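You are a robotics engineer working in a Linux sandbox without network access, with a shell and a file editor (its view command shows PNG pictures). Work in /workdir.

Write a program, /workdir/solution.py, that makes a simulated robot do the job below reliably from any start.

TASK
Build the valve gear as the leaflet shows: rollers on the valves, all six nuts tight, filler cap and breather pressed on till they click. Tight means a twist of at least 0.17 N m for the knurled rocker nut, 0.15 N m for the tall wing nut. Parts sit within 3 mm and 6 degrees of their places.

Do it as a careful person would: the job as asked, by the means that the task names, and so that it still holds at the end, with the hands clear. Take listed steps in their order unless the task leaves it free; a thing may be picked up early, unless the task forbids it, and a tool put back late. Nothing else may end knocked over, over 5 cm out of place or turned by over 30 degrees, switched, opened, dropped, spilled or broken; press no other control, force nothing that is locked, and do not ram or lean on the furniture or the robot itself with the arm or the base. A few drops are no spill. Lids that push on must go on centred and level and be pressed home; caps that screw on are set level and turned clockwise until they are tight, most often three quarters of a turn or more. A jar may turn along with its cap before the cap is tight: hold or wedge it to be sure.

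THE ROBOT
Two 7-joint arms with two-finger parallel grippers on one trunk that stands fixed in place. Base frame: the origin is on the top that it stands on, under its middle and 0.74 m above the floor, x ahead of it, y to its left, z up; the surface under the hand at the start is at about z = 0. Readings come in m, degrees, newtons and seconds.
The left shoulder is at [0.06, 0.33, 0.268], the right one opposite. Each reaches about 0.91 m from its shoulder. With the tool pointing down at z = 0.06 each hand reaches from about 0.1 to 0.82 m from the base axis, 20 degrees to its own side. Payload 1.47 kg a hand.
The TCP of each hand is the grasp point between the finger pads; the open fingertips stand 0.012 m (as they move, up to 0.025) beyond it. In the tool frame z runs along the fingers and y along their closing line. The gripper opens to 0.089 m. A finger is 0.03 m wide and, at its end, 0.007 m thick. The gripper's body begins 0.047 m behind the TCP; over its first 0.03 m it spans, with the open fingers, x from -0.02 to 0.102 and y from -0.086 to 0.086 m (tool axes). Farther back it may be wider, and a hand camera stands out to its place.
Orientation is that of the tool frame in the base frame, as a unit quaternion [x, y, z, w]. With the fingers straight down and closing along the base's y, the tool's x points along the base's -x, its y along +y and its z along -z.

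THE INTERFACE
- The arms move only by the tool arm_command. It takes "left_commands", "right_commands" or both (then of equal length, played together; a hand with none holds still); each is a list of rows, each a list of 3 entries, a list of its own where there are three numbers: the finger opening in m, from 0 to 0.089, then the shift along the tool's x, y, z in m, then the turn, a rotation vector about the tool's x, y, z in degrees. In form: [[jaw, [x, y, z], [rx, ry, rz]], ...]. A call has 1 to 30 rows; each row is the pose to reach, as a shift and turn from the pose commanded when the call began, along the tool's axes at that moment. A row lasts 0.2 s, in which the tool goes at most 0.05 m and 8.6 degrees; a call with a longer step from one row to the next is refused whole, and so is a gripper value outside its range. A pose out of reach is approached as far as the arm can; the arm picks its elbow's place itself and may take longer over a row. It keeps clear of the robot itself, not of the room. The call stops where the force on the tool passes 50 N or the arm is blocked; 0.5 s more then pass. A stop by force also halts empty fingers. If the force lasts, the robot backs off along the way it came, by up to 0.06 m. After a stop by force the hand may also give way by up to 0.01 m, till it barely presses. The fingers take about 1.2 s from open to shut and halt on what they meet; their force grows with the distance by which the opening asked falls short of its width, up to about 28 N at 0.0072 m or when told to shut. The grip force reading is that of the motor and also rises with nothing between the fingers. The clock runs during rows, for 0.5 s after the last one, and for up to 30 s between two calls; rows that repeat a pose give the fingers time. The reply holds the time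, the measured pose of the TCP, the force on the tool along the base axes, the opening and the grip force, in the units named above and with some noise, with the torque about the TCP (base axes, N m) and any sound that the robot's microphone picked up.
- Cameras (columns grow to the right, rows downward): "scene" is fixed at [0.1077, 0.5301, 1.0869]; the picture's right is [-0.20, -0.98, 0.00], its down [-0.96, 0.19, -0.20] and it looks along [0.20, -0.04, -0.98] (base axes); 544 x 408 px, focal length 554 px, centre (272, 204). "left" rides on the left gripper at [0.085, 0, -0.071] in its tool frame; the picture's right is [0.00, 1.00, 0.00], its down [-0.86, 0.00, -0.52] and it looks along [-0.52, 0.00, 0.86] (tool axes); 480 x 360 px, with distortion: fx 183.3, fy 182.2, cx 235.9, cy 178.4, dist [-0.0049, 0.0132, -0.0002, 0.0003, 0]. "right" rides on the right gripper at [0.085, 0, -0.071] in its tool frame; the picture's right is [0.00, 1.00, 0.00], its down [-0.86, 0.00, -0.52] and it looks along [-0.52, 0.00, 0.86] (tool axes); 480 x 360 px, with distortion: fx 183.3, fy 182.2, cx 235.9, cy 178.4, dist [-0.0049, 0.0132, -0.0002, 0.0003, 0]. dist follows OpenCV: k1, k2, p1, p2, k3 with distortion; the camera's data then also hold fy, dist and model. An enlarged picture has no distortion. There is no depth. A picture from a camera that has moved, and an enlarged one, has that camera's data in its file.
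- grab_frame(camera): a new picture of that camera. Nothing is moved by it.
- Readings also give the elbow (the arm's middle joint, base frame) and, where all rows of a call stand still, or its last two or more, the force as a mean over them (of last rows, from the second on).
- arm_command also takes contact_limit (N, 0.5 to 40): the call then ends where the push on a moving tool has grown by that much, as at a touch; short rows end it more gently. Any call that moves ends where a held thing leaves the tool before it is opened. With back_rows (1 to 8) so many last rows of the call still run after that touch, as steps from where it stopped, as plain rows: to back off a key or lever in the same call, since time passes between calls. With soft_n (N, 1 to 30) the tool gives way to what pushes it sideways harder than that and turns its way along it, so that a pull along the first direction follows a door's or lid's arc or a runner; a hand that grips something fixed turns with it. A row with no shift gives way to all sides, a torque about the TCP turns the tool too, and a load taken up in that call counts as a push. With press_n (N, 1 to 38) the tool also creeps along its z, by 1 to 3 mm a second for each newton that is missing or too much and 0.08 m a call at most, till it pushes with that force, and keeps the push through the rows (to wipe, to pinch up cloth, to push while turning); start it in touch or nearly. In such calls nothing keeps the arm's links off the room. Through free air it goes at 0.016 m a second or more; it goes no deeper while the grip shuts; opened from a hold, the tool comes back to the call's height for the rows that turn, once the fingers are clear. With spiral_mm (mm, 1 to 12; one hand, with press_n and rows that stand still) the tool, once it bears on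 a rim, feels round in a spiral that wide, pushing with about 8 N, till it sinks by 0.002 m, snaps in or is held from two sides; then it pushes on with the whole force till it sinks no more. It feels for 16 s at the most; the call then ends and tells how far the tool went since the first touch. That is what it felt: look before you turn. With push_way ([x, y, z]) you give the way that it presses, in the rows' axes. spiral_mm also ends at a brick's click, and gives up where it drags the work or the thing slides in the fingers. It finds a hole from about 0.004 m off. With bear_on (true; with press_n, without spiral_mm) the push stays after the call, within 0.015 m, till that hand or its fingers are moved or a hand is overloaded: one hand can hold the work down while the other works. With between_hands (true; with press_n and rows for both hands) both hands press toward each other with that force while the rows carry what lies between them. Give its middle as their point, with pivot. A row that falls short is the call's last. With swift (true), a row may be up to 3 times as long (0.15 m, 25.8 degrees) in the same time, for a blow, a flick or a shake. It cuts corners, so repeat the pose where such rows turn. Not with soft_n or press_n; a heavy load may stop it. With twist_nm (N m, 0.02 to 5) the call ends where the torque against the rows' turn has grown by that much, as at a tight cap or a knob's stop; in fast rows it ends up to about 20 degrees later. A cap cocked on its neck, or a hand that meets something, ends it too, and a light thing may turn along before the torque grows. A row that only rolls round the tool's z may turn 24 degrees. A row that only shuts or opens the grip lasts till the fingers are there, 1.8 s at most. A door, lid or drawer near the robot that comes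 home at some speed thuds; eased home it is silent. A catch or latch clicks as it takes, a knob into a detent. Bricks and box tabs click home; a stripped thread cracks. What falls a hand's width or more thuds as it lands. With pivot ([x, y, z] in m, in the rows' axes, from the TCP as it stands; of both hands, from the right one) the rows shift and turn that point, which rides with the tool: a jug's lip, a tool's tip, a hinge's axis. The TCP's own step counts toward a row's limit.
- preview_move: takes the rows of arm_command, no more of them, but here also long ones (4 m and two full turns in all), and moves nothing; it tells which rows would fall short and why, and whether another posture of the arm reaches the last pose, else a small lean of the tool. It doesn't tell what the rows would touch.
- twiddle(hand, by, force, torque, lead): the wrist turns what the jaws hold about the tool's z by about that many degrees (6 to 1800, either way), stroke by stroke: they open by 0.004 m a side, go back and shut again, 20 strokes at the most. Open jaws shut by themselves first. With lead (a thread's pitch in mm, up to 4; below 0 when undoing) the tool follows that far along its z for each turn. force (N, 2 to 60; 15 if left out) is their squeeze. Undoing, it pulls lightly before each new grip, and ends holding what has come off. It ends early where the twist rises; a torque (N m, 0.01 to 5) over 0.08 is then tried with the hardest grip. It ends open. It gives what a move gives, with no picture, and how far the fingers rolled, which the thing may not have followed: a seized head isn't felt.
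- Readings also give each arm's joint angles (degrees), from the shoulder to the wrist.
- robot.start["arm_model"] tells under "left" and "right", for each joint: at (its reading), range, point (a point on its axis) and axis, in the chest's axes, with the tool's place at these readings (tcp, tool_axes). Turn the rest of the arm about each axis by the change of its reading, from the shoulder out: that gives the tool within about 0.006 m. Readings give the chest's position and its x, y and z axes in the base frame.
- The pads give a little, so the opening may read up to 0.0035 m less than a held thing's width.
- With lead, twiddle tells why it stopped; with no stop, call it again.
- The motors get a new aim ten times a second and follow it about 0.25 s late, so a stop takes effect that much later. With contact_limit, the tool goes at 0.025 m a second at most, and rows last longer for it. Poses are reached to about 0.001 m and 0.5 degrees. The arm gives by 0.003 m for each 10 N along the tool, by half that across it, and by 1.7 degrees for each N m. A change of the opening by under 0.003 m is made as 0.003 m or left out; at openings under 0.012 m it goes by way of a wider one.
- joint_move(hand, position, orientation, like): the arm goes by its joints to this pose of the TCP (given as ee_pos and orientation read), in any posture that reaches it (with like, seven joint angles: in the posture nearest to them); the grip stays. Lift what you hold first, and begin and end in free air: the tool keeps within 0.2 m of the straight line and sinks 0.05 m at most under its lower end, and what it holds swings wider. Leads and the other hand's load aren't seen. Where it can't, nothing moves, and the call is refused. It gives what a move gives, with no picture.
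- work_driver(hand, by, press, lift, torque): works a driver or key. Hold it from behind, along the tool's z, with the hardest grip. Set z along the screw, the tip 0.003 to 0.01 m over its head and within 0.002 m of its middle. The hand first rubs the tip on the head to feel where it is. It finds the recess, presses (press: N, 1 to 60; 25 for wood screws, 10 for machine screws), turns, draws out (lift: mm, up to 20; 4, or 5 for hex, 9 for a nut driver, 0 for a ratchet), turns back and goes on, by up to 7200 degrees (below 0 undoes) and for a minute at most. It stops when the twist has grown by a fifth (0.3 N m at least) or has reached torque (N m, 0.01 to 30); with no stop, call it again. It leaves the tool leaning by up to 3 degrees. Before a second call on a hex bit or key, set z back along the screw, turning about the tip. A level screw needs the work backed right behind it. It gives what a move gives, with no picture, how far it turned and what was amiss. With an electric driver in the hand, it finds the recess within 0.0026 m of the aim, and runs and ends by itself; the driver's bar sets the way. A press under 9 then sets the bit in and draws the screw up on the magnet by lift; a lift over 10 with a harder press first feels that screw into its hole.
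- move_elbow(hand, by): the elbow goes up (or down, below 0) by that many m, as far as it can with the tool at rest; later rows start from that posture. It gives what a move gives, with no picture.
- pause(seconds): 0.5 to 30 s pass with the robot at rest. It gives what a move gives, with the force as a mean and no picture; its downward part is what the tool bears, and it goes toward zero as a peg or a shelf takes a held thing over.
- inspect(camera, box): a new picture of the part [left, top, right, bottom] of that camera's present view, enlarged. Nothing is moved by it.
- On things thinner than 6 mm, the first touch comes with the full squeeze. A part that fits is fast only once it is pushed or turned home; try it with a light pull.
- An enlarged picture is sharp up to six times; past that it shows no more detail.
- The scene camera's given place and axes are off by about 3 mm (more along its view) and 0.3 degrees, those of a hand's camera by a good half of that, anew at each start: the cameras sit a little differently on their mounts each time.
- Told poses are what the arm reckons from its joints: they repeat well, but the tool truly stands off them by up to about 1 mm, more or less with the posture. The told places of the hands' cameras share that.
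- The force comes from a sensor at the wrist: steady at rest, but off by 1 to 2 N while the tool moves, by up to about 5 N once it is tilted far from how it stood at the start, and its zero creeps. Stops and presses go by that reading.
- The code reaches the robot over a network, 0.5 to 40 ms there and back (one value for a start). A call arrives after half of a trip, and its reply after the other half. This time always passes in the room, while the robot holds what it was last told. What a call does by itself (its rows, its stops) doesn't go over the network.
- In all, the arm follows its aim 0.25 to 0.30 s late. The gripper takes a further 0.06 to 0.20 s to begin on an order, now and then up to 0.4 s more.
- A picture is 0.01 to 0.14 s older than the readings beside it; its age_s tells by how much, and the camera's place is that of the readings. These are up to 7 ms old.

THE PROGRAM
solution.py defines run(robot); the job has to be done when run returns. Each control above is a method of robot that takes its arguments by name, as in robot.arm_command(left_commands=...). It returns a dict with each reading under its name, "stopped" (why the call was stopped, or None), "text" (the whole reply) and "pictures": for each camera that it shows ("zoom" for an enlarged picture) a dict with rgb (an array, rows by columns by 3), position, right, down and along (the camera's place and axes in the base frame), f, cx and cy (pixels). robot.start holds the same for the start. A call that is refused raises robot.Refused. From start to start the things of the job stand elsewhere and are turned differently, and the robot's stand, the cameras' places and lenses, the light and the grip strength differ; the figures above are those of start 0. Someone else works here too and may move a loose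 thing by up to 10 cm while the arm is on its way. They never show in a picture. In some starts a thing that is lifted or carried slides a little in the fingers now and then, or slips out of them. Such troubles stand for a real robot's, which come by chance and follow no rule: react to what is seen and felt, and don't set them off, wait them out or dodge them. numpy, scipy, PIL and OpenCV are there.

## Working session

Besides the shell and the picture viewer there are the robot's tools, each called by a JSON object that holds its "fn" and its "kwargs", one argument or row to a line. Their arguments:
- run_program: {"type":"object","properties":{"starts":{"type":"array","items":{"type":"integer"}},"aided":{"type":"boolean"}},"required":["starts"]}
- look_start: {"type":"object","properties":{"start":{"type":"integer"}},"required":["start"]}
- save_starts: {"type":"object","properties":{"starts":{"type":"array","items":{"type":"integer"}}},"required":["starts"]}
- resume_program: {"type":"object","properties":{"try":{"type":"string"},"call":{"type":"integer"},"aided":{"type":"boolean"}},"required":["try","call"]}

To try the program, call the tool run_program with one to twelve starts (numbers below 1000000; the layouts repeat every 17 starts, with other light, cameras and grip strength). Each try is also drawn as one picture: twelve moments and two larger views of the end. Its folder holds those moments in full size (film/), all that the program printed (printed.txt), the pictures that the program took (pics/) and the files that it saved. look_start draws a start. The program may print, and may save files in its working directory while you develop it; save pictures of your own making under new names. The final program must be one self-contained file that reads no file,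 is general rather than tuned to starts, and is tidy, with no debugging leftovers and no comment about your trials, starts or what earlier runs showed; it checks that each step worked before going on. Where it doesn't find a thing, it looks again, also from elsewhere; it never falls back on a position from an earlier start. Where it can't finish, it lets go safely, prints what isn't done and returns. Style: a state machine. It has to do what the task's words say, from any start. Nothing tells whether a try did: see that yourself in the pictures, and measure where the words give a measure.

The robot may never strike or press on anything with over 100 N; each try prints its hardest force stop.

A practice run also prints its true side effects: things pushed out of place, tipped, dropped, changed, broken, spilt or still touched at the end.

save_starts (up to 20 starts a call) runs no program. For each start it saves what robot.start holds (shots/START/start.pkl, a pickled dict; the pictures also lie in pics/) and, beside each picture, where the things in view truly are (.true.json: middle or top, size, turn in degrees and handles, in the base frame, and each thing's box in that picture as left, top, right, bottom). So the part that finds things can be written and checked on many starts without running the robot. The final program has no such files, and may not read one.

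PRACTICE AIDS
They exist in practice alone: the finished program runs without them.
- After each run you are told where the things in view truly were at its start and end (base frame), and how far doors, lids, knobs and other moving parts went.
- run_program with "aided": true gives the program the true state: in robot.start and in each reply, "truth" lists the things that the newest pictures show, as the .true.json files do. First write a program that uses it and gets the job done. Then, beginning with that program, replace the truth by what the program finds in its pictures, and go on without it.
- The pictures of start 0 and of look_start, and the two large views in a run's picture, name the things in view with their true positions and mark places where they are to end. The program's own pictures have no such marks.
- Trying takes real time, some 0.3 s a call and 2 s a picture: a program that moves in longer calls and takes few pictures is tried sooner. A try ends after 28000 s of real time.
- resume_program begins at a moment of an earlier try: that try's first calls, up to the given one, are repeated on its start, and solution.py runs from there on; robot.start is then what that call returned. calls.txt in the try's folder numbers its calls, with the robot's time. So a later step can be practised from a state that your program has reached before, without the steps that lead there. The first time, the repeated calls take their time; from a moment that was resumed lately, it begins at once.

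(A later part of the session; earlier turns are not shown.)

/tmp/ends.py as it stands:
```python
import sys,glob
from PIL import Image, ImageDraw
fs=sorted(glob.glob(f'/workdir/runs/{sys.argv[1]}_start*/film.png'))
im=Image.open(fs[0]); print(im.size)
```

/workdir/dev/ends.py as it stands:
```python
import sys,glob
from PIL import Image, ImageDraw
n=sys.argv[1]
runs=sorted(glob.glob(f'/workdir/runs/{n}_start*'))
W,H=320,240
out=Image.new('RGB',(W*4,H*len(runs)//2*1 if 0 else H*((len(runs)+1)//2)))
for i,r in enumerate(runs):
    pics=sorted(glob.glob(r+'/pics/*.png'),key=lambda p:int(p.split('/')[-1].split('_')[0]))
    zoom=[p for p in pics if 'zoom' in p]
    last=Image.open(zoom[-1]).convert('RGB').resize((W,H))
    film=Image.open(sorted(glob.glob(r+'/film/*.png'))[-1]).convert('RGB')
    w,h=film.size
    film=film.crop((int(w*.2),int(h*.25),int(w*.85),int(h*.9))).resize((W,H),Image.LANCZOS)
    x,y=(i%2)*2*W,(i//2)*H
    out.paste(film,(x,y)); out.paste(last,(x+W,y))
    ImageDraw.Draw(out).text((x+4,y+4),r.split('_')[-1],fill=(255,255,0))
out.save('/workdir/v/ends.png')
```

{"fn": "run_program", "kwargs": {
  "starts": [177,178,179,180,181,182,183,184,185,186]
}}

```text
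start 177: the program ran to its end; ended at 2631 s after 1250 calls; force stops 0; side effects: none; picture: runs/049_start177/film.png
truly, at the start (base frame, m): pushrod middle [0.326, 0.23, 0.039], turned -90.0 degrees; rocker arm middle [0.364, 0.573, 0.014], turned 149.0 degrees; pushrod middle [0.326, 0.19, 0.039], turned -90.0 degrees; rocker arm middle [0.275, 0.596, 0.016], turned -89.0 degrees; pushrod middle [0.326, 0.15, 0.039], turned -90.0 degrees; rocker arm middle [0.454, 0.352, 0.01], turned -107.0 degrees; pushrod middle [0.326, 0.11, 0.039], turned -90.0 degrees; rocker arm middle [0.461, 0.424, 0.01], turned -41.0 degrees; pushrod guide middle [0.384, 0.422, 0.005], turned -10.0 degrees; pushrod guide middle [0.143, 0.459, 0.005], turned 151.0 degrees; cork gasket middle [0.45, 0.577, 0.014], turned -90.0 degrees; clear rocker cover middle [0.409, 0.203, 0.043], turned -95.0 degrees; knurled rocker nut middle [0.153, 0.643, 0.008], turned -180.0 degrees; knurled rocker nut middle [0.242, 0.663, 0.012], turned 14.0 degrees; knurled rocker nut middle [0.178, 0.525, 0.008], turned 34.0 degrees; knurled rocker nut middle [0.161, 0.366, 0.008], turned -149.0 degrees
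truly, at the end (base frame, m): pushrod middle [0.315, 0.453, 0.049], turned -68.0 degrees; rocker arm middle [0.291, 0.453, 0.088], turned -90.0 degrees; pushrod middle [0.315, 0.413, 0.049], turned 0.0 degrees; rocker arm middle [0.291, 0.412, 0.088], turned -90.0 degrees; pushrod middle [0.316, 0.372, 0.049], turned 161.0 degrees; rocker arm middle [0.291, 0.372, 0.088], turned -90.0 degrees; pushrod middle [0.315, 0.332, 0.049], turned 25.0 degrees; rocker arm middle [0.291, 0.332, 0.088], turned -90.0 degrees; pushrod guide middle [0.315, 0.432, 0.055], turned -90.0 degrees; pushrod guide middle [0.316, 0.352, 0.055], turned 90.0 degrees; cork gasket middle [0.29, 0.393, 0.052], turned 90.0 degrees; clear rocker cover middle [0.29, 0.393, 0.097], turned -90.0 degrees; knurled rocker nut middle [0.29, 0.333, 0.101], turned 90.0 degrees; knurled rocker nut middle [0.29, 0.373, 0.101], turned 101.0 degrees; knurled rocker nut middle [0.29, 0.412, 0.101], turned 125.0 degrees; knurled rocker nut middle [0.29, 0.453, 0.101], turned -119.0 degrees
Setback in FIT: the pushrod does not go home
Setback in FIT: the pushrod does not go home
Setback in PICK: the fingers were stopped 0.021 m short of the knurled nut
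Setback in PICK: the arm fell short by 0.024 m: None
Setback in FIT: the arm fell short by 0.009 m: stopped (left hand): the held thing left the tool; the commanded pose is now the measured one

start 178: the program ran to its end; ended at 2141 s after 920 calls; force stops 0; side effects: none; picture: runs/049_start178/film.png
truly, at the start (base frame, m): pushrod middle [0.326, 0.13, 0.039], turned -90.0 degrees; rocker arm middle [0.37, 0.624, 0.01], turned 89.0 degrees; pushrod middle [0.326, 0.09, 0.039], turned -90.0 degrees; rocker arm middle [0.183, 0.346, 0.01], turned -42.0 degrees; pushrod middle [0.326, 0.05, 0.039], turned -90.0 degrees; rocker arm middle [0.328, 0.495, 0.018], turned -90.0 degrees; pushrod middle [0.326, 0.01, 0.039], turned -90.0 degrees; rocker arm middle [0.306, 0.425, 0.014], turned -161.0 degrees; pushrod guide middle [0.366, 0.345, 0.005], turned -103.0 degrees; pushrod guide middle [0.154, 0.262, 0.005], turned -167.0 degrees; cork gasket middle [0.45, 0.477, 0.014], turned -90.0 degrees; clear rocker cover middle [0.451, 0.097, 0.043], turned -88.0 degrees; knurled rocker nut middle [0.164, 0.625, 0.008], turned -113.0 degrees; knurled rocker nut middle [0.13, 0.505, 0.008], turned -136.0 degrees; knurled rocker nut middle [0.364, 0.555, 0.012], turned -117.0 degrees; knurled rocker nut middle [0.07, 0.418, 0.008], turned 21.0 degrees
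truly, at the end (base frame, m): pushrod middle [0.315, 0.352, 0.049], turned 63.0 degrees; rocker arm middle [0.291, 0.233, 0.088], turned -90.0 degrees; pushrod middle [0.315, 0.313, 0.049], turned -72.0 degrees; rocker arm middle [0.291, 0.313, 0.088], turned -90.0 degrees; pushrod middle [0.315, 0.272, 0.049], turned -72.0 degrees; rocker arm middle [0.29, 0.272, 0.088], turned -90.0 degrees; pushrod middle [0.315, 0.233, 0.049], turned -23.0 degrees; rocker arm middle [0.29, 0.352, 0.088], turned -90.0 degrees; pushrod guide middle [0.315, 0.252, 0.055], turned -90.0 degrees; pushrod guide middle [0.315, 0.333, 0.055], turned -90.0 degrees; cork gasket middle [0.291, 0.293, 0.052], turned 90.0 degrees; clear rocker cover middle [0.29, 0.292, 0.097], turned -90.0 degrees; knurled rocker nut middle [0.29, 0.232, 0.101], turned 149.0 degrees; knurled rocker nut middle [0.29, 0.352, 0.101], turned -105.0 degrees; knurled rocker nut middle [0.29, 0.313, 0.101], turned -180.0 degrees; knurled rocker nut middle [0.29, 0.272, 0.101], turned -76.0 degrees
Setback in PICK: the rocker is no longer where it was

start 179: the program ran to its end; ended at 2075 s after 909 calls; force stops 0; side effects: none; picture: runs/049_start179/film.png
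truly, at the start (base frame, m): pushrod middle [0.276, 0.38, 0.039], turned -90.0 degrees; rocker arm middle [0.054, 0.762, 0.01], turned -14.0 degrees; pushrod middle [0.276, 0.34, 0.039], turned -90.0 degrees; rocker arm middle [0.23, 0.805, 0.015], turned 101.0 degrees; pushrod middle [0.276, 0.3, 0.039], turned -90.0 degrees; rocker arm middle [0.326, 0.491, 0.01], turned -18.0 degrees; pushrod middle [0.276, 0.26, 0.039], turned -90.0 degrees; rocker arm middle [0.161, 0.558, 0.01], turned -79.0 degrees; pushrod guide middle [0.325, 0.618, 0.005], turned 107.0 degrees; pushrod guide middle [0.402, 0.518, 0.005], turned 26.0 degrees; cork gasket middle [0.4, 0.727, 0.014], turned -90.0 degrees; clear rocker cover middle [0.383, 0.328, 0.043], turned -81.0 degrees; knurled rocker nut middle [0.041, 0.59, 0.008], turned -139.0 degrees; knurled rocker nut middle [0.093, 0.567, 0.008], turned 57.0 degrees; knurled rocker nut middle [0.269, 0.668, 0.01], turned 170.0 degrees; knurled rocker nut middle [0.149, 0.865, 0.008], turned 79.0 degrees
truly, at the end (base frame, m): pushrod middle [0.265, 0.603, 0.049], turned -86.0 degrees; rocker arm middle [0.241, 0.563, 0.088], turned -90.0 degrees; rocker arm middle [0.24, 0.483, 0.088], turned -90.0 degrees; pushrod middle [0.265, 0.523, 0.049], turned 53.0 degrees; rocker arm middle [0.24, 0.603, 0.088], turned -90.0 degrees; pushrod middle [0.265, 0.482, 0.049], turned -101.0 degrees; rocker arm middle [0.241, 0.523, 0.088], turned -90.0 degrees; pushrod guide middle [0.266, 0.583, 0.055], turned 90.0 degrees; pushrod guide middle [0.265, 0.502, 0.055], turned 90.0 degrees; cork gasket middle [0.241, 0.543, 0.052], turned 90.0 degrees; clear rocker cover middle [0.24, 0.543, 0.097], turned -90.0 degrees; knurled rocker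 nut middle [0.24, 0.602, 0.101], turned 44.0 degrees; knurled rocker nut middle [0.24, 0.483, 0.101], turned 1.0 degrees; knurled rocker nut middle [0.24, 0.563, 0.101], turned -48.0 degrees; knurled rocker nut middle [0.24, 0.523, 0.101], turned -175.0 degrees; tall wing nut middle [0.24, 0.639, 0.098], turned -157.0 degrees
Setback in FIT: the pushrod does not go home
Setback in FIT: the pushrod does not go home
Setback in FIT: the arm fell short by 0.137 m: stopped in row 10 (left hand): the held thing left the tool; the commanded pose is now the measured one

start 180: the program ran to its end; ended at 1936 s after 861 calls; force stops 0; side effects: none; picture: runs/049_start180/film.png
truly, at the start (base frame, m): pushrod middle [0.326, 0.33, 0.039], turned -90.0 degrees; rocker arm middle [0.369, 0.833, 0.01], turned 96.0 degrees; pushrod middle [0.326, 0.29, 0.039], turned -90.0 degrees; rocker arm middle [0.116, 0.781, 0.01], turned 77.0 degrees; pushrod middle [0.326, 0.25, 0.039], turned -90.0 degrees; rocker arm middle [0.285, 0.742, 0.016], turned -74.0 degrees; pushrod middle [0.326, 0.21, 0.039], turned -90.0 degrees; rocker arm middle [0.202, 0.58, 0.01], turned -23.0 degrees; pushrod guide middle [0.118, 0.574, 0.005], turned 54.0 degrees; pushrod guide middle [0.137, 0.465, 0.005], turned -77.0 degrees; cork gasket middle [0.45, 0.677, 0.014], turned -90.0 degrees; clear rocker cover middle [0.427, 0.385, 0.043], turned -81.0 degrees; knurled rocker nut middle [0.217, 0.682, 0.008], turned -91.0 degrees; knurled rocker nut middle [0.253, 0.826, 0.008], turned 104.0 degrees; knurled rocker nut middle [0.085, 0.668, 0.008], turned 124.0 degrees; knurled rocker nut middle [0.289, 0.629, 0.008], turned 83.0 degrees
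truly, at the end (base frame, m): rocker arm middle [0.29, 0.473, 0.088], turned -90.0 degrees; pushrod middle [0.315, 0.512, 0.049], turned 115.0 degrees; rocker arm middle [0.291, 0.433, 0.088], turned -90.0 degrees; pushrod middle [0.315, 0.473, 0.049], turned -24.0 degrees; rocker arm middle [0.29, 0.512, 0.088], turned -90.0 degrees; pushrod middle [0.315, 0.433, 0.049], turned 169.0 degrees; rocker arm middle [0.29, 0.553, 0.088], turned -90.0 degrees; pushrod guide middle [0.316, 0.452, 0.055], turned -90.0 degrees; pushrod guide middle [0.316, 0.532, 0.055], turned -90.0 degrees; cork gasket middle [0.29, 0.492, 0.052], turned 90.0 degrees; clear rocker cover middle [0.291, 0.492, 0.097], turned -90.0 degrees; knurled rocker nut middle [0.29, 0.472, 0.101], turned 25.0 degrees; knurled rocker nut middle [0.29, 0.553, 0.101], turned -174.0 degrees; knurled rocker nut middle [0.29, 0.432, 0.101], turned 145.0 degrees; knurled rocker nut middle [0.29, 0.512, 0.101], turned 57.0 degrees; tall wing nut middle [0.29, 0.589, 0.098], turned -25.0 degrees
Setback in PICK: the arm fell short by 0.174 m: stopped in row 3 (left hand): the arm was blocked (arm near the robot's body); the commanded pose is now the measured one
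Setback in PICK: the fingers did not close on the gasket

start 181: the program ran to its end; ended at 2143 s after 934 calls; force stops 0; side effects: none; picture: runs/049_start181/film.png
truly, at the start (base frame, m): pushrod middle [0.276, 0.181, 0.039], turned -90.0 degrees; rocker arm middle [0.388, 0.664, 0.01], turned 106.0 degrees; pushrod middle [0.276, 0.141, 0.039], turned -90.0 degrees; rocker arm middle [0.162, 0.42, 0.01], turned 78.0 degrees; pushrod middle [0.276, 0.101, 0.039], turned -90.0 degrees; pushrod middle [0.276, 0.061, 0.039], turned -90.0 degrees; rocker arm middle [0.299, 0.472, 0.01], turned 72.0 degrees; pushrod guide middle [0.398, 0.36, 0.005], turned 134.0 degrees; pushrod guide middle [0.316, 0.292, 0.005], turned -118.0 degrees; cork gasket middle [0.4, 0.528, 0.014], turned -90.0 degrees; clear rocker cover middle [0.4, 0.168, 0.043], turned -90.0 degrees; knurled rocker nut middle [0.501, 0.587, 0.008], turned 155.0 degrees; knurled rocker nut middle [0.322, 0.525, 0.009], turned 123.0 degrees; tall wing nut middle [0.204, 0.176, 0.062], turned -90.0 degrees; tall wing nut middle [0.204, 0.066, 0.062], turned -90.0 degrees; oil filler cap middle [0.205, 0.126, 0.03], turned -88.0 degrees
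truly, at the end (base frame, m): pushrod middle [0.265, 0.402, 0.049], turned 90.0 degrees; rocker arm middle [0.24, 0.363, 0.088], turned -90.0 degrees; pushrod middle [0.265, 0.363, 0.049], turned -74.0 degrees; rocker arm middle [0.241, 0.322, 0.088], turned -90.0 degrees; pushrod middle [0.265, 0.323, 0.049], turned -70.0 degrees; rocker arm middle [0.24, 0.282, 0.088], turned -90.0 degrees; pushrod middle [0.265, 0.283, 0.049], turned 171.0 degrees; rocker arm middle [0.241, 0.403, 0.088], turned -90.0 degrees; pushrod guide middle [0.265, 0.302, 0.055], turned 90.0 degrees; pushrod guide middle [0.266, 0.382, 0.055], turned -90.0 degrees; cork gasket middle [0.24, 0.343, 0.052], turned 90.0 degrees; clear rocker cover middle [0.239, 0.342, 0.097], turned -90.0 degrees; knurled rocker nut middle [0.24, 0.363, 0.101], turned 158.0 degrees; knurled rocker nut middle [0.24, 0.403, 0.101], turned 84.0 degrees; knurled rocker nut middle [0.24, 0.283, 0.101], turned 105.0 degrees; knurled rocker nut middle [0.24, 0.323, 0.101], turned -85.0 degrees

start 182: the program ran to its end; ended at 1946 s after 830 calls; force stops 0; side effects: none; picture: runs/049_start182/film.png
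truly, at the start (base frame, m): pushrod middle [0.326, -0.07, 0.039], turned -90.0 degrees; rocker arm middle [0.138, 0.404, 0.01], turned 125.0 degrees; pushrod middle [0.326, -0.11, 0.039], turned -90.0 degrees; rocker arm middle [0.102, 0.215, 0.01], turned 28.0 degrees; pushrod middle [0.326, -0.15, 0.039], turned -90.0 degrees; rocker arm middle [0.395, 0.076, 0.01], turned 84.0 degrees; pushrod middle [0.326, -0.19, 0.039], turned -90.0 degrees; rocker arm middle [0.167, 0.03, 0.01], turned -170.0 degrees; pushrod guide middle [0.41, 0.132, 0.005], turned -139.0 degrees; pushrod guide middle [0.35, 0.219, 0.005], turned 177.0 degrees; cork gasket middle [0.45, 0.277, 0.014], turned -90.0 degrees; clear rocker cover middle [0.432, -0.112, 0.043], turned -104.0 degrees; knurled rocker nut middle [0.233, 0.25, 0.012], turned -146.0 degrees; knurled rocker nut middle [0.392, 0.436, 0.008], turned -180.0 degrees; knurled rocker nut middle [0.276, 0.321, 0.012], turned -43.0 degrees; knurled rocker nut middle [0.157, 0.132, 0.008], turned -108.0 degrees
truly, at the end (base frame, m): pushrod middle [0.316, 0.152, 0.049], turned -68.0 degrees; rocker arm middle [0.291, 0.152, 0.088], turned -90.0 degrees; pushrod middle [0.316, 0.112, 0.049], turned -74.0 degrees; rocker arm middle [0.291, 0.072, 0.088], turned -90.0 degrees; pushrod middle [0.315, 0.072, 0.049], turned -72.0 degrees; rocker arm middle [0.291, 0.032, 0.088], turned -90.0 degrees; pushrod middle [0.315, 0.032, 0.049], turned -68.0 degrees; rocker arm middle [0.29, 0.112, 0.088], turned -90.0 degrees; pushrod guide middle [0.315, 0.052, 0.055], turned -90.0 degrees; pushrod guide middle [0.316, 0.132, 0.055], turned 90.0 degrees; cork gasket middle [0.29, 0.092, 0.052], turned 90.0 degrees; clear rocker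 cover middle [0.291, 0.092, 0.097], turned -90.0 degrees; knurled rocker nut middle [0.29, 0.112, 0.101], turned 109.0 degrees; knurled rocker nut middle [0.29, 0.073, 0.101], turned -130.0 degrees; knurled rocker nut middle [0.29, 0.153, 0.101], turned -63.0 degrees; knurled rocker nut middle [0.29, 0.033, 0.101], turned 1.0 degrees
Setback in PICK: the rocker is no longer where it was
Setback in FASTEN: the knurled nut is not tight yet: the arm has no room for the strokes

start 183: the program ran to its end; ended at 2015 s after 805 calls; force stops 0; side effects: none; picture: runs/049_start183/film.png
truly, at the start (base frame, m): pushrod middle [0.326, 0.33, 0.039], turned -90.0 degrees; rocker arm middle [0.463, 0.796, 0.012], turned -94.0 degrees; pushrod middle [0.326, 0.29, 0.039], turned -90.0 degrees; rocker arm middle [0.084, 0.521, 0.01], turned 40.0 degrees; pushrod middle [0.326, 0.25, 0.039], turned -90.0 degrees; rocker arm middle [0.133, 0.447, 0.01], turned -124.0 degrees; pushrod middle [0.326, 0.21, 0.039], turned -90.0 degrees; rocker arm middle [0.181, 0.805, 0.01], turned -120.0 degrees; pushrod guide middle [0.453, 0.459, 0.005], turned -56.0 degrees; pushrod guide middle [0.499, 0.494, 0.005], turned -90.0 degrees; cork gasket middle [0.442, 0.654, 0.014], turned -87.0 degrees; clear rocker cover middle [0.444, 0.283, 0.043], turned -86.0 degrees; knurled rocker nut middle [0.383, 0.485, 0.008], turned 132.0 degrees; knurled rocker nut middle [0.113, 0.678, 0.008], turned -174.0 degrees; knurled rocker nut middle [0.122, 0.743, 0.008], turned -52.0 degrees; knurled rocker nut middle [0.357, 0.813, 0.008], turned 30.0 degrees
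truly, at the end (base frame, m): rocker arm middle [0.291, 0.513, 0.088], turned -90.0 degrees; rocker arm middle [0.291, 0.433, 0.088], turned -91.0 degrees; rocker arm middle [0.29, 0.472, 0.088], turned -90.0 degrees; pushrod middle [0.315, 0.433, 0.049], turned -16.0 degrees; rocker arm middle [0.29, 0.553, 0.088], turned -90.0 degrees; pushrod guide middle [0.315, 0.533, 0.055], turned 90.0 degrees; pushrod guide middle [0.316, 0.453, 0.055], turned 90.0 degrees; cork gasket middle [0.29, 0.493, 0.052], turned -90.0 degrees; clear rocker cover middle [0.29, 0.493, 0.097], turned -90.0 degrees; knurled rocker nut middle [0.29, 0.512, 0.101], turned -167.0 degrees; knurled rocker nut middle [0.29, 0.432, 0.101], turned -157.0 degrees; knurled rocker nut middle [0.29, 0.553, 0.101], turned -56.0 degrees; knurled rocker nut middle [0.29, 0.472, 0.101], turned 54.0 degrees; tall wing nut middle [0.29, 0.589, 0.098], turned 110.0 degrees; tall wing nut middle [0.29, 0.397, 0.098], turned -84.0 degrees; oil filler cap middle [0.29, 0.493, 0.14], turned -112.0 degrees
Setback in PICK: the arm fell short by 0.000 m: stopped in row 2 (left hand): the held thing left the tool; the commanded pose is now the measured one
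Setback in PICK: the cover is no longer where it was

start 184: the program ran to its end; ended at 2008 s after 846 calls; force stops 0; side effects: none; picture: runs/049_start184/film.png
truly, at the start (base frame, m): pushrod middle [0.326, 0.33, 0.039], turned -90.0 degrees; rocker arm middle [0.269, 0.687, 0.014], turned -1.0 degrees; pushrod middle [0.326, 0.29, 0.039], turned -90.0 degrees; rocker arm middle [0.281, 0.779, 0.014], turned -21.0 degrees; pushrod middle [0.326, 0.25, 0.039], turned -90.0 degrees; rocker arm middle [0.437, 0.525, 0.01], turned 130.0 degrees; pushrod middle [0.326, 0.21, 0.039], turned -90.0 degrees; rocker arm middle [0.176, 0.43, 0.01], turned -94.0 degrees; pushrod guide middle [0.175, 0.553, 0.005], turned -37.0 degrees; pushrod guide middle [0.375, 0.353, 0.005], turned 79.0 degrees; cork gasket middle [0.45, 0.677, 0.014], turned -90.0 degrees; clear rocker cover middle [0.45, 0.317, 0.043], turned -90.0 degrees; knurled rocker nut middle [0.14, 0.633, 0.008], turned 168.0 degrees; knurled rocker nut middle [0.044, 0.768, 0.008], turned 151.0 degrees; knurled rocker nut middle [0.112, 0.761, 0.008], turned 112.0 degrees; knurled rocker nut middle [0.192, 0.354, 0.008], turned -62.0 degrees
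truly, at the end (base frame, m): rocker arm middle [0.291, 0.512, 0.088], turned -90.0 degrees; rocker arm middle [0.291, 0.473, 0.088], turned -91.0 degrees; rocker arm middle [0.29, 0.553, 0.088], turned -91.0 degrees; pushrod middle [0.315, 0.433, 0.049], turned -132.0 degrees; rocker arm middle [0.29, 0.433, 0.088], turned -90.0 degrees; pushrod guide middle [0.314, 0.452, 0.055], turned 90.0 degrees; pushrod guide middle [0.316, 0.533, 0.055], turned -90.0 degrees; cork gasket middle [0.291, 0.493, 0.052], turned 90.0 degrees; clear rocker cover middle [0.29, 0.493, 0.097], turned -90.0 degrees; knurled rocker nut middle [0.29, 0.473, 0.101], turned -80.0 degrees; knurled rocker nut middle [0.29, 0.513, 0.101], turned 8.0 degrees; knurled rocker nut middle [0.29, 0.433, 0.101], turned 49.0 degrees; knurled rocker nut middle [0.29, 0.552, 0.101], turned 43.0 degrees; tall wing nut middle [0.29, 0.589, 0.098], turned -26.0 degrees; tall wing nut middle [0.29, 0.397, 0.098], turned -64.0 degrees; oil filler cap middle [0.29, 0.493, 0.14], turned -85.0 degrees
Setback in PICK: the rocker is no longer where it was
Setback in FASTEN: the knurled nut is not tight yet: the arm has no room for the strokes

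start 185: the program ran to its end; ended at 1917 s after 821 calls; force stops 0; side effects: none; picture: runs/049_start185/film.png
truly, at the start (base frame, m): pushrod middle [0.326, 0.33, 0.039], turned -90.0 degrees; rocker arm middle [0.277, 0.749, 0.015], turned -124.0 degrees; pushrod middle [0.326, 0.29, 0.039], turned -90.0 degrees; rocker arm middle [0.136, 0.668, 0.01], turned -16.0 degrees; pushrod middle [0.326, 0.25, 0.039], turned -90.0 degrees; rocker arm middle [0.051, 0.749, 0.01], turned -149.0 degrees; pushrod middle [0.326, 0.21, 0.039], turned -90.0 degrees; rocker arm middle [0.349, 0.811, 0.01], turned -153.0 degrees; pushrod guide middle [0.188, 0.388, 0.005], turned 120.0 degrees; pushrod guide middle [0.48, 0.504, 0.005], turned -70.0 degrees; cork gasket middle [0.45, 0.677, 0.014], turned -90.0 degrees; clear rocker cover middle [0.45, 0.317, 0.043], turned -90.0 degrees; knurled rocker nut middle [0.169, 0.529, 0.008], turned -140.0 degrees; knurled rocker nut middle [0.024, 0.616, 0.008], turned -53.0 degrees; knurled rocker nut middle [0.39, 0.491, 0.008], turned 26.0 degrees; knurled rocker nut middle [0.373, 0.697, 0.008], turned -13.0 degrees
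truly, at the end (base frame, m): pushrod middle [0.315, 0.552, 0.049], turned -63.0 degrees; rocker arm middle [0.291, 0.512, 0.088], turned -90.0 degrees; pushrod middle [0.315, 0.513, 0.049], turned -33.0 degrees; rocker arm middle [0.291, 0.473, 0.088], turned -90.0 degrees; rocker arm middle [0.291, 0.432, 0.088], turned -90.0 degrees; pushrod middle [0.315, 0.433, 0.049], turned 42.0 degrees; rocker arm middle [0.291, 0.553, 0.088], turned -90.0 degrees; pushrod guide middle [0.315, 0.532, 0.055], turned 90.0 degrees; pushrod guide middle [0.316, 0.453, 0.055], turned 90.0 degrees; cork gasket middle [0.291, 0.492, 0.052], turned -90.0 degrees; clear rocker cover middle [0.291, 0.493, 0.097], turned -90.0 degrees; knurled rocker nut middle [0.29, 0.553, 0.101], turned -167.0 degrees; knurled rocker nut middle [0.29, 0.473, 0.101], turned -73.0 degrees; knurled rocker nut middle [0.29, 0.433, 0.101], turned 58.0 degrees; knurled rocker nut middle [0.29, 0.512, 0.101], turned 14.0 degrees; tall wing nut middle [0.29, 0.589, 0.098], turned 87.0 degrees
Setback in PICK: the pushrod guide does not show in the fingers

start 186: the program ran to its end; ended at 1958 s after 876 calls; force stops 0; side effects: none; picture: runs/049_start186/film.png
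truly, at the start (base frame, m): pushrod middle [0.326, 0.03, 0.039], turned -90.0 degrees; rocker arm middle [0.211, 0.411, 0.01], turned -6.0 degrees; pushrod middle [0.326, -0.01, 0.039], turned -90.0 degrees; rocker arm middle [0.183, 0.506, 0.01], turned -70.0 degrees; pushrod middle [0.326, -0.05, 0.039], turned -90.0 degrees; rocker arm middle [0.194, 0.158, 0.01], turned -138.0 degrees; pushrod middle [0.326, -0.09, 0.039], turned -90.0 degrees; rocker arm middle [0.13, 0.423, 0.01], turned -166.0 degrees; pushrod guide middle [0.455, 0.211, 0.005], turned -111.0 degrees; pushrod guide middle [0.382, 0.179, 0.005], turned -153.0 degrees; cork gasket middle [0.45, 0.377, 0.014], turned -90.0 degrees; clear rocker cover middle [0.414, 0.028, 0.043], turned -82.0 degrees; knurled rocker nut middle [0.37, 0.394, 0.009], turned -104.0 degrees; knurled rocker nut middle [0.21, 0.228, 0.011], turned 89.0 degrees; knurled rocker nut middle [0.179, 0.252, 0.008], turned -3.0 degrees; knurled rocker nut middle [0.403, 0.234, 0.008], turned 180.0 degrees
truly, at the end (base frame, m): pushrod middle [0.315, 0.252, 0.049], turned -67.0 degrees; rocker arm middle [0.291, 0.213, 0.088], turned -90.0 degrees; pushrod middle [0.315, 0.212, 0.049], turned -115.0 degrees; rocker arm middle [0.291, 0.253, 0.088], turned -90.0 degrees; pushrod middle [0.315, 0.173, 0.049], turned -65.0 degrees; rocker arm middle [0.291, 0.172, 0.088], turned -90.0 degrees; pushrod middle [0.315, 0.133, 0.049], turned -153.0 degrees; rocker arm middle [0.291, 0.132, 0.088], turned -90.0 degrees; pushrod guide middle [0.315, 0.152, 0.055], turned -90.0 degrees; pushrod guide middle [0.315, 0.233, 0.055], turned 90.0 degrees; cork gasket middle [0.291, 0.193, 0.052], turned 90.0 degrees; clear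 rocker cover middle [0.29, 0.193, 0.097], turned -90.0 degrees; knurled rocker nut middle [0.29, 0.252, 0.101], turned -140.0 degrees; knurled rocker nut middle [0.29, 0.172, 0.101], turned -69.0 degrees; knurled rocker nut middle [0.29, 0.132, 0.101], turned -148.0 degrees; knurled rocker nut middle [0.29, 0.212, 0.101], turned -90.0 degrees
```

```bash
cd /workdir; grep -c "Not done" runs/049_*/printed.txt | tr '\n' ' '; python3 dev/ends.py 049; cmp solution.py dev/final_047.py && echo same; grep -n "open(\|pickle\|import " solution.py | cut -c1-100; grep -n -i "trial\|start [0-9]\|earlier run\|debug\|truth" solution.py | head; wc -l solution.py
```

```text
runs/049_start177/printed.txt:0 runs/049_start178/printed.txt:0 runs/049_start179/printed.txt:0 runs/049_start180/printed.txt:0 runs/049_start181/printed.txt:0 runs/049_start182/printed.txt:0 runs/049_start183/printed.txt:0 runs/049_start184/printed.txt:0 runs/049_start185/printed.txt:0 runs/049_start186/printed.txt:0 same
7:import itertools
8:from collections import Counter
9:from contextlib import suppress
10:from dataclasses import dataclass, field, replace
11:from enum import Enum, auto
12:from functools import cached_property, lru_cache
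14:import cv2
15:import numpy as np
16:from scipy.spatial.transform import Rotation
1994:def pulls_into_open(bench, part, relief):
2027:    for (rank, pull), ahead in itertools.product(enumerate(pulls_into_open(bench, part, relief)
2671 solution.py
```

View /workdir/v/ends.png

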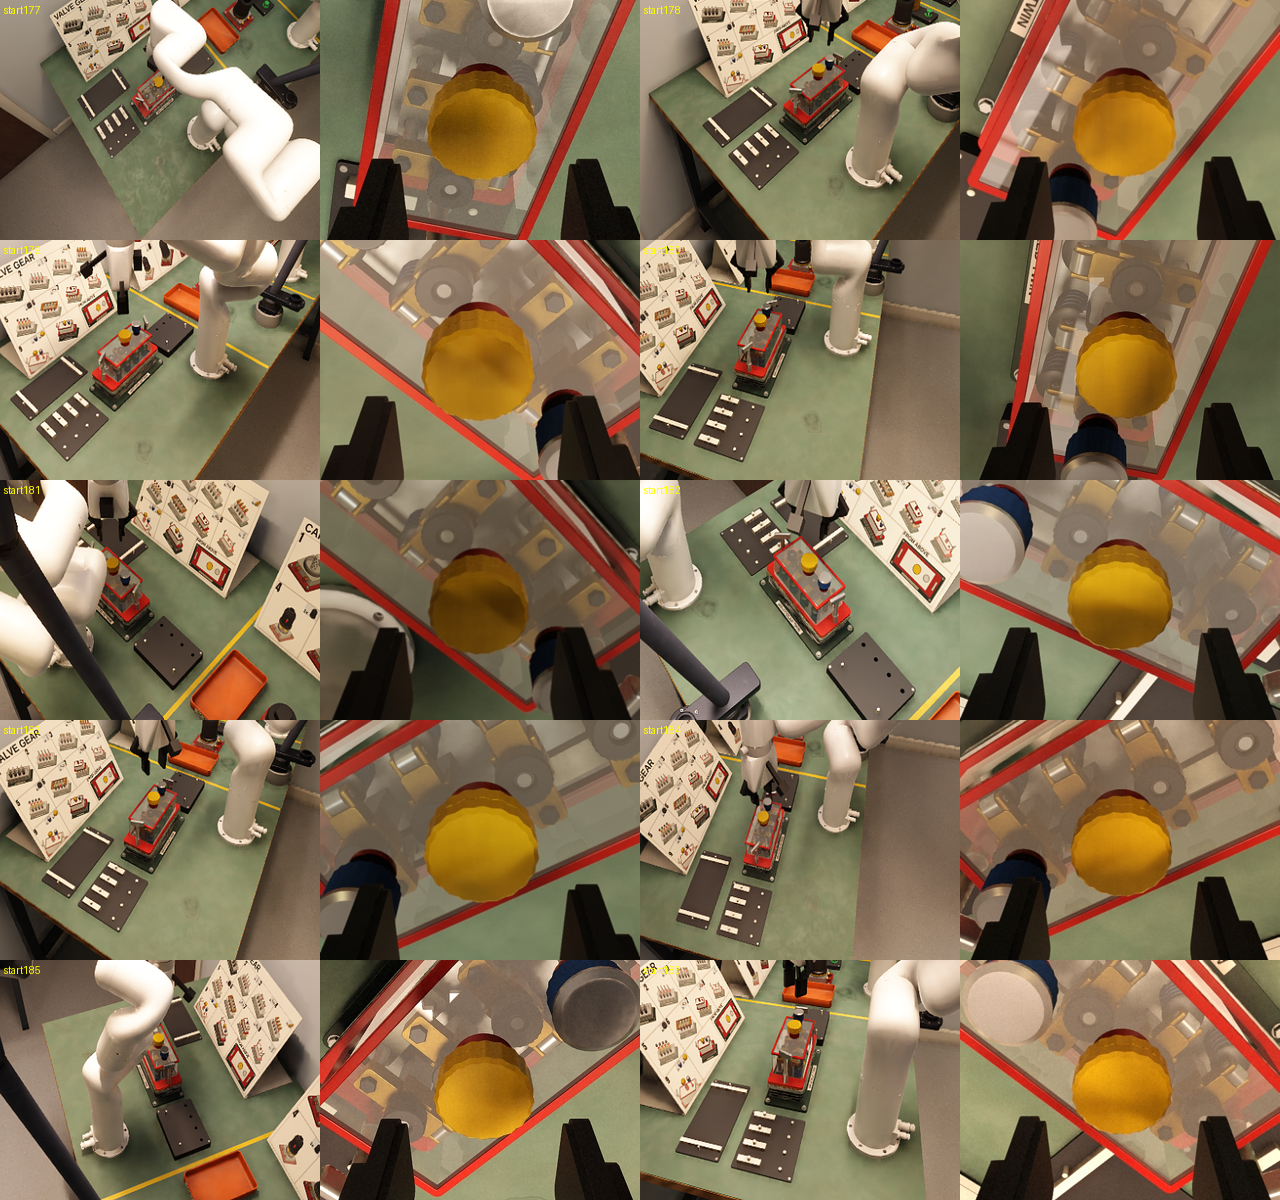

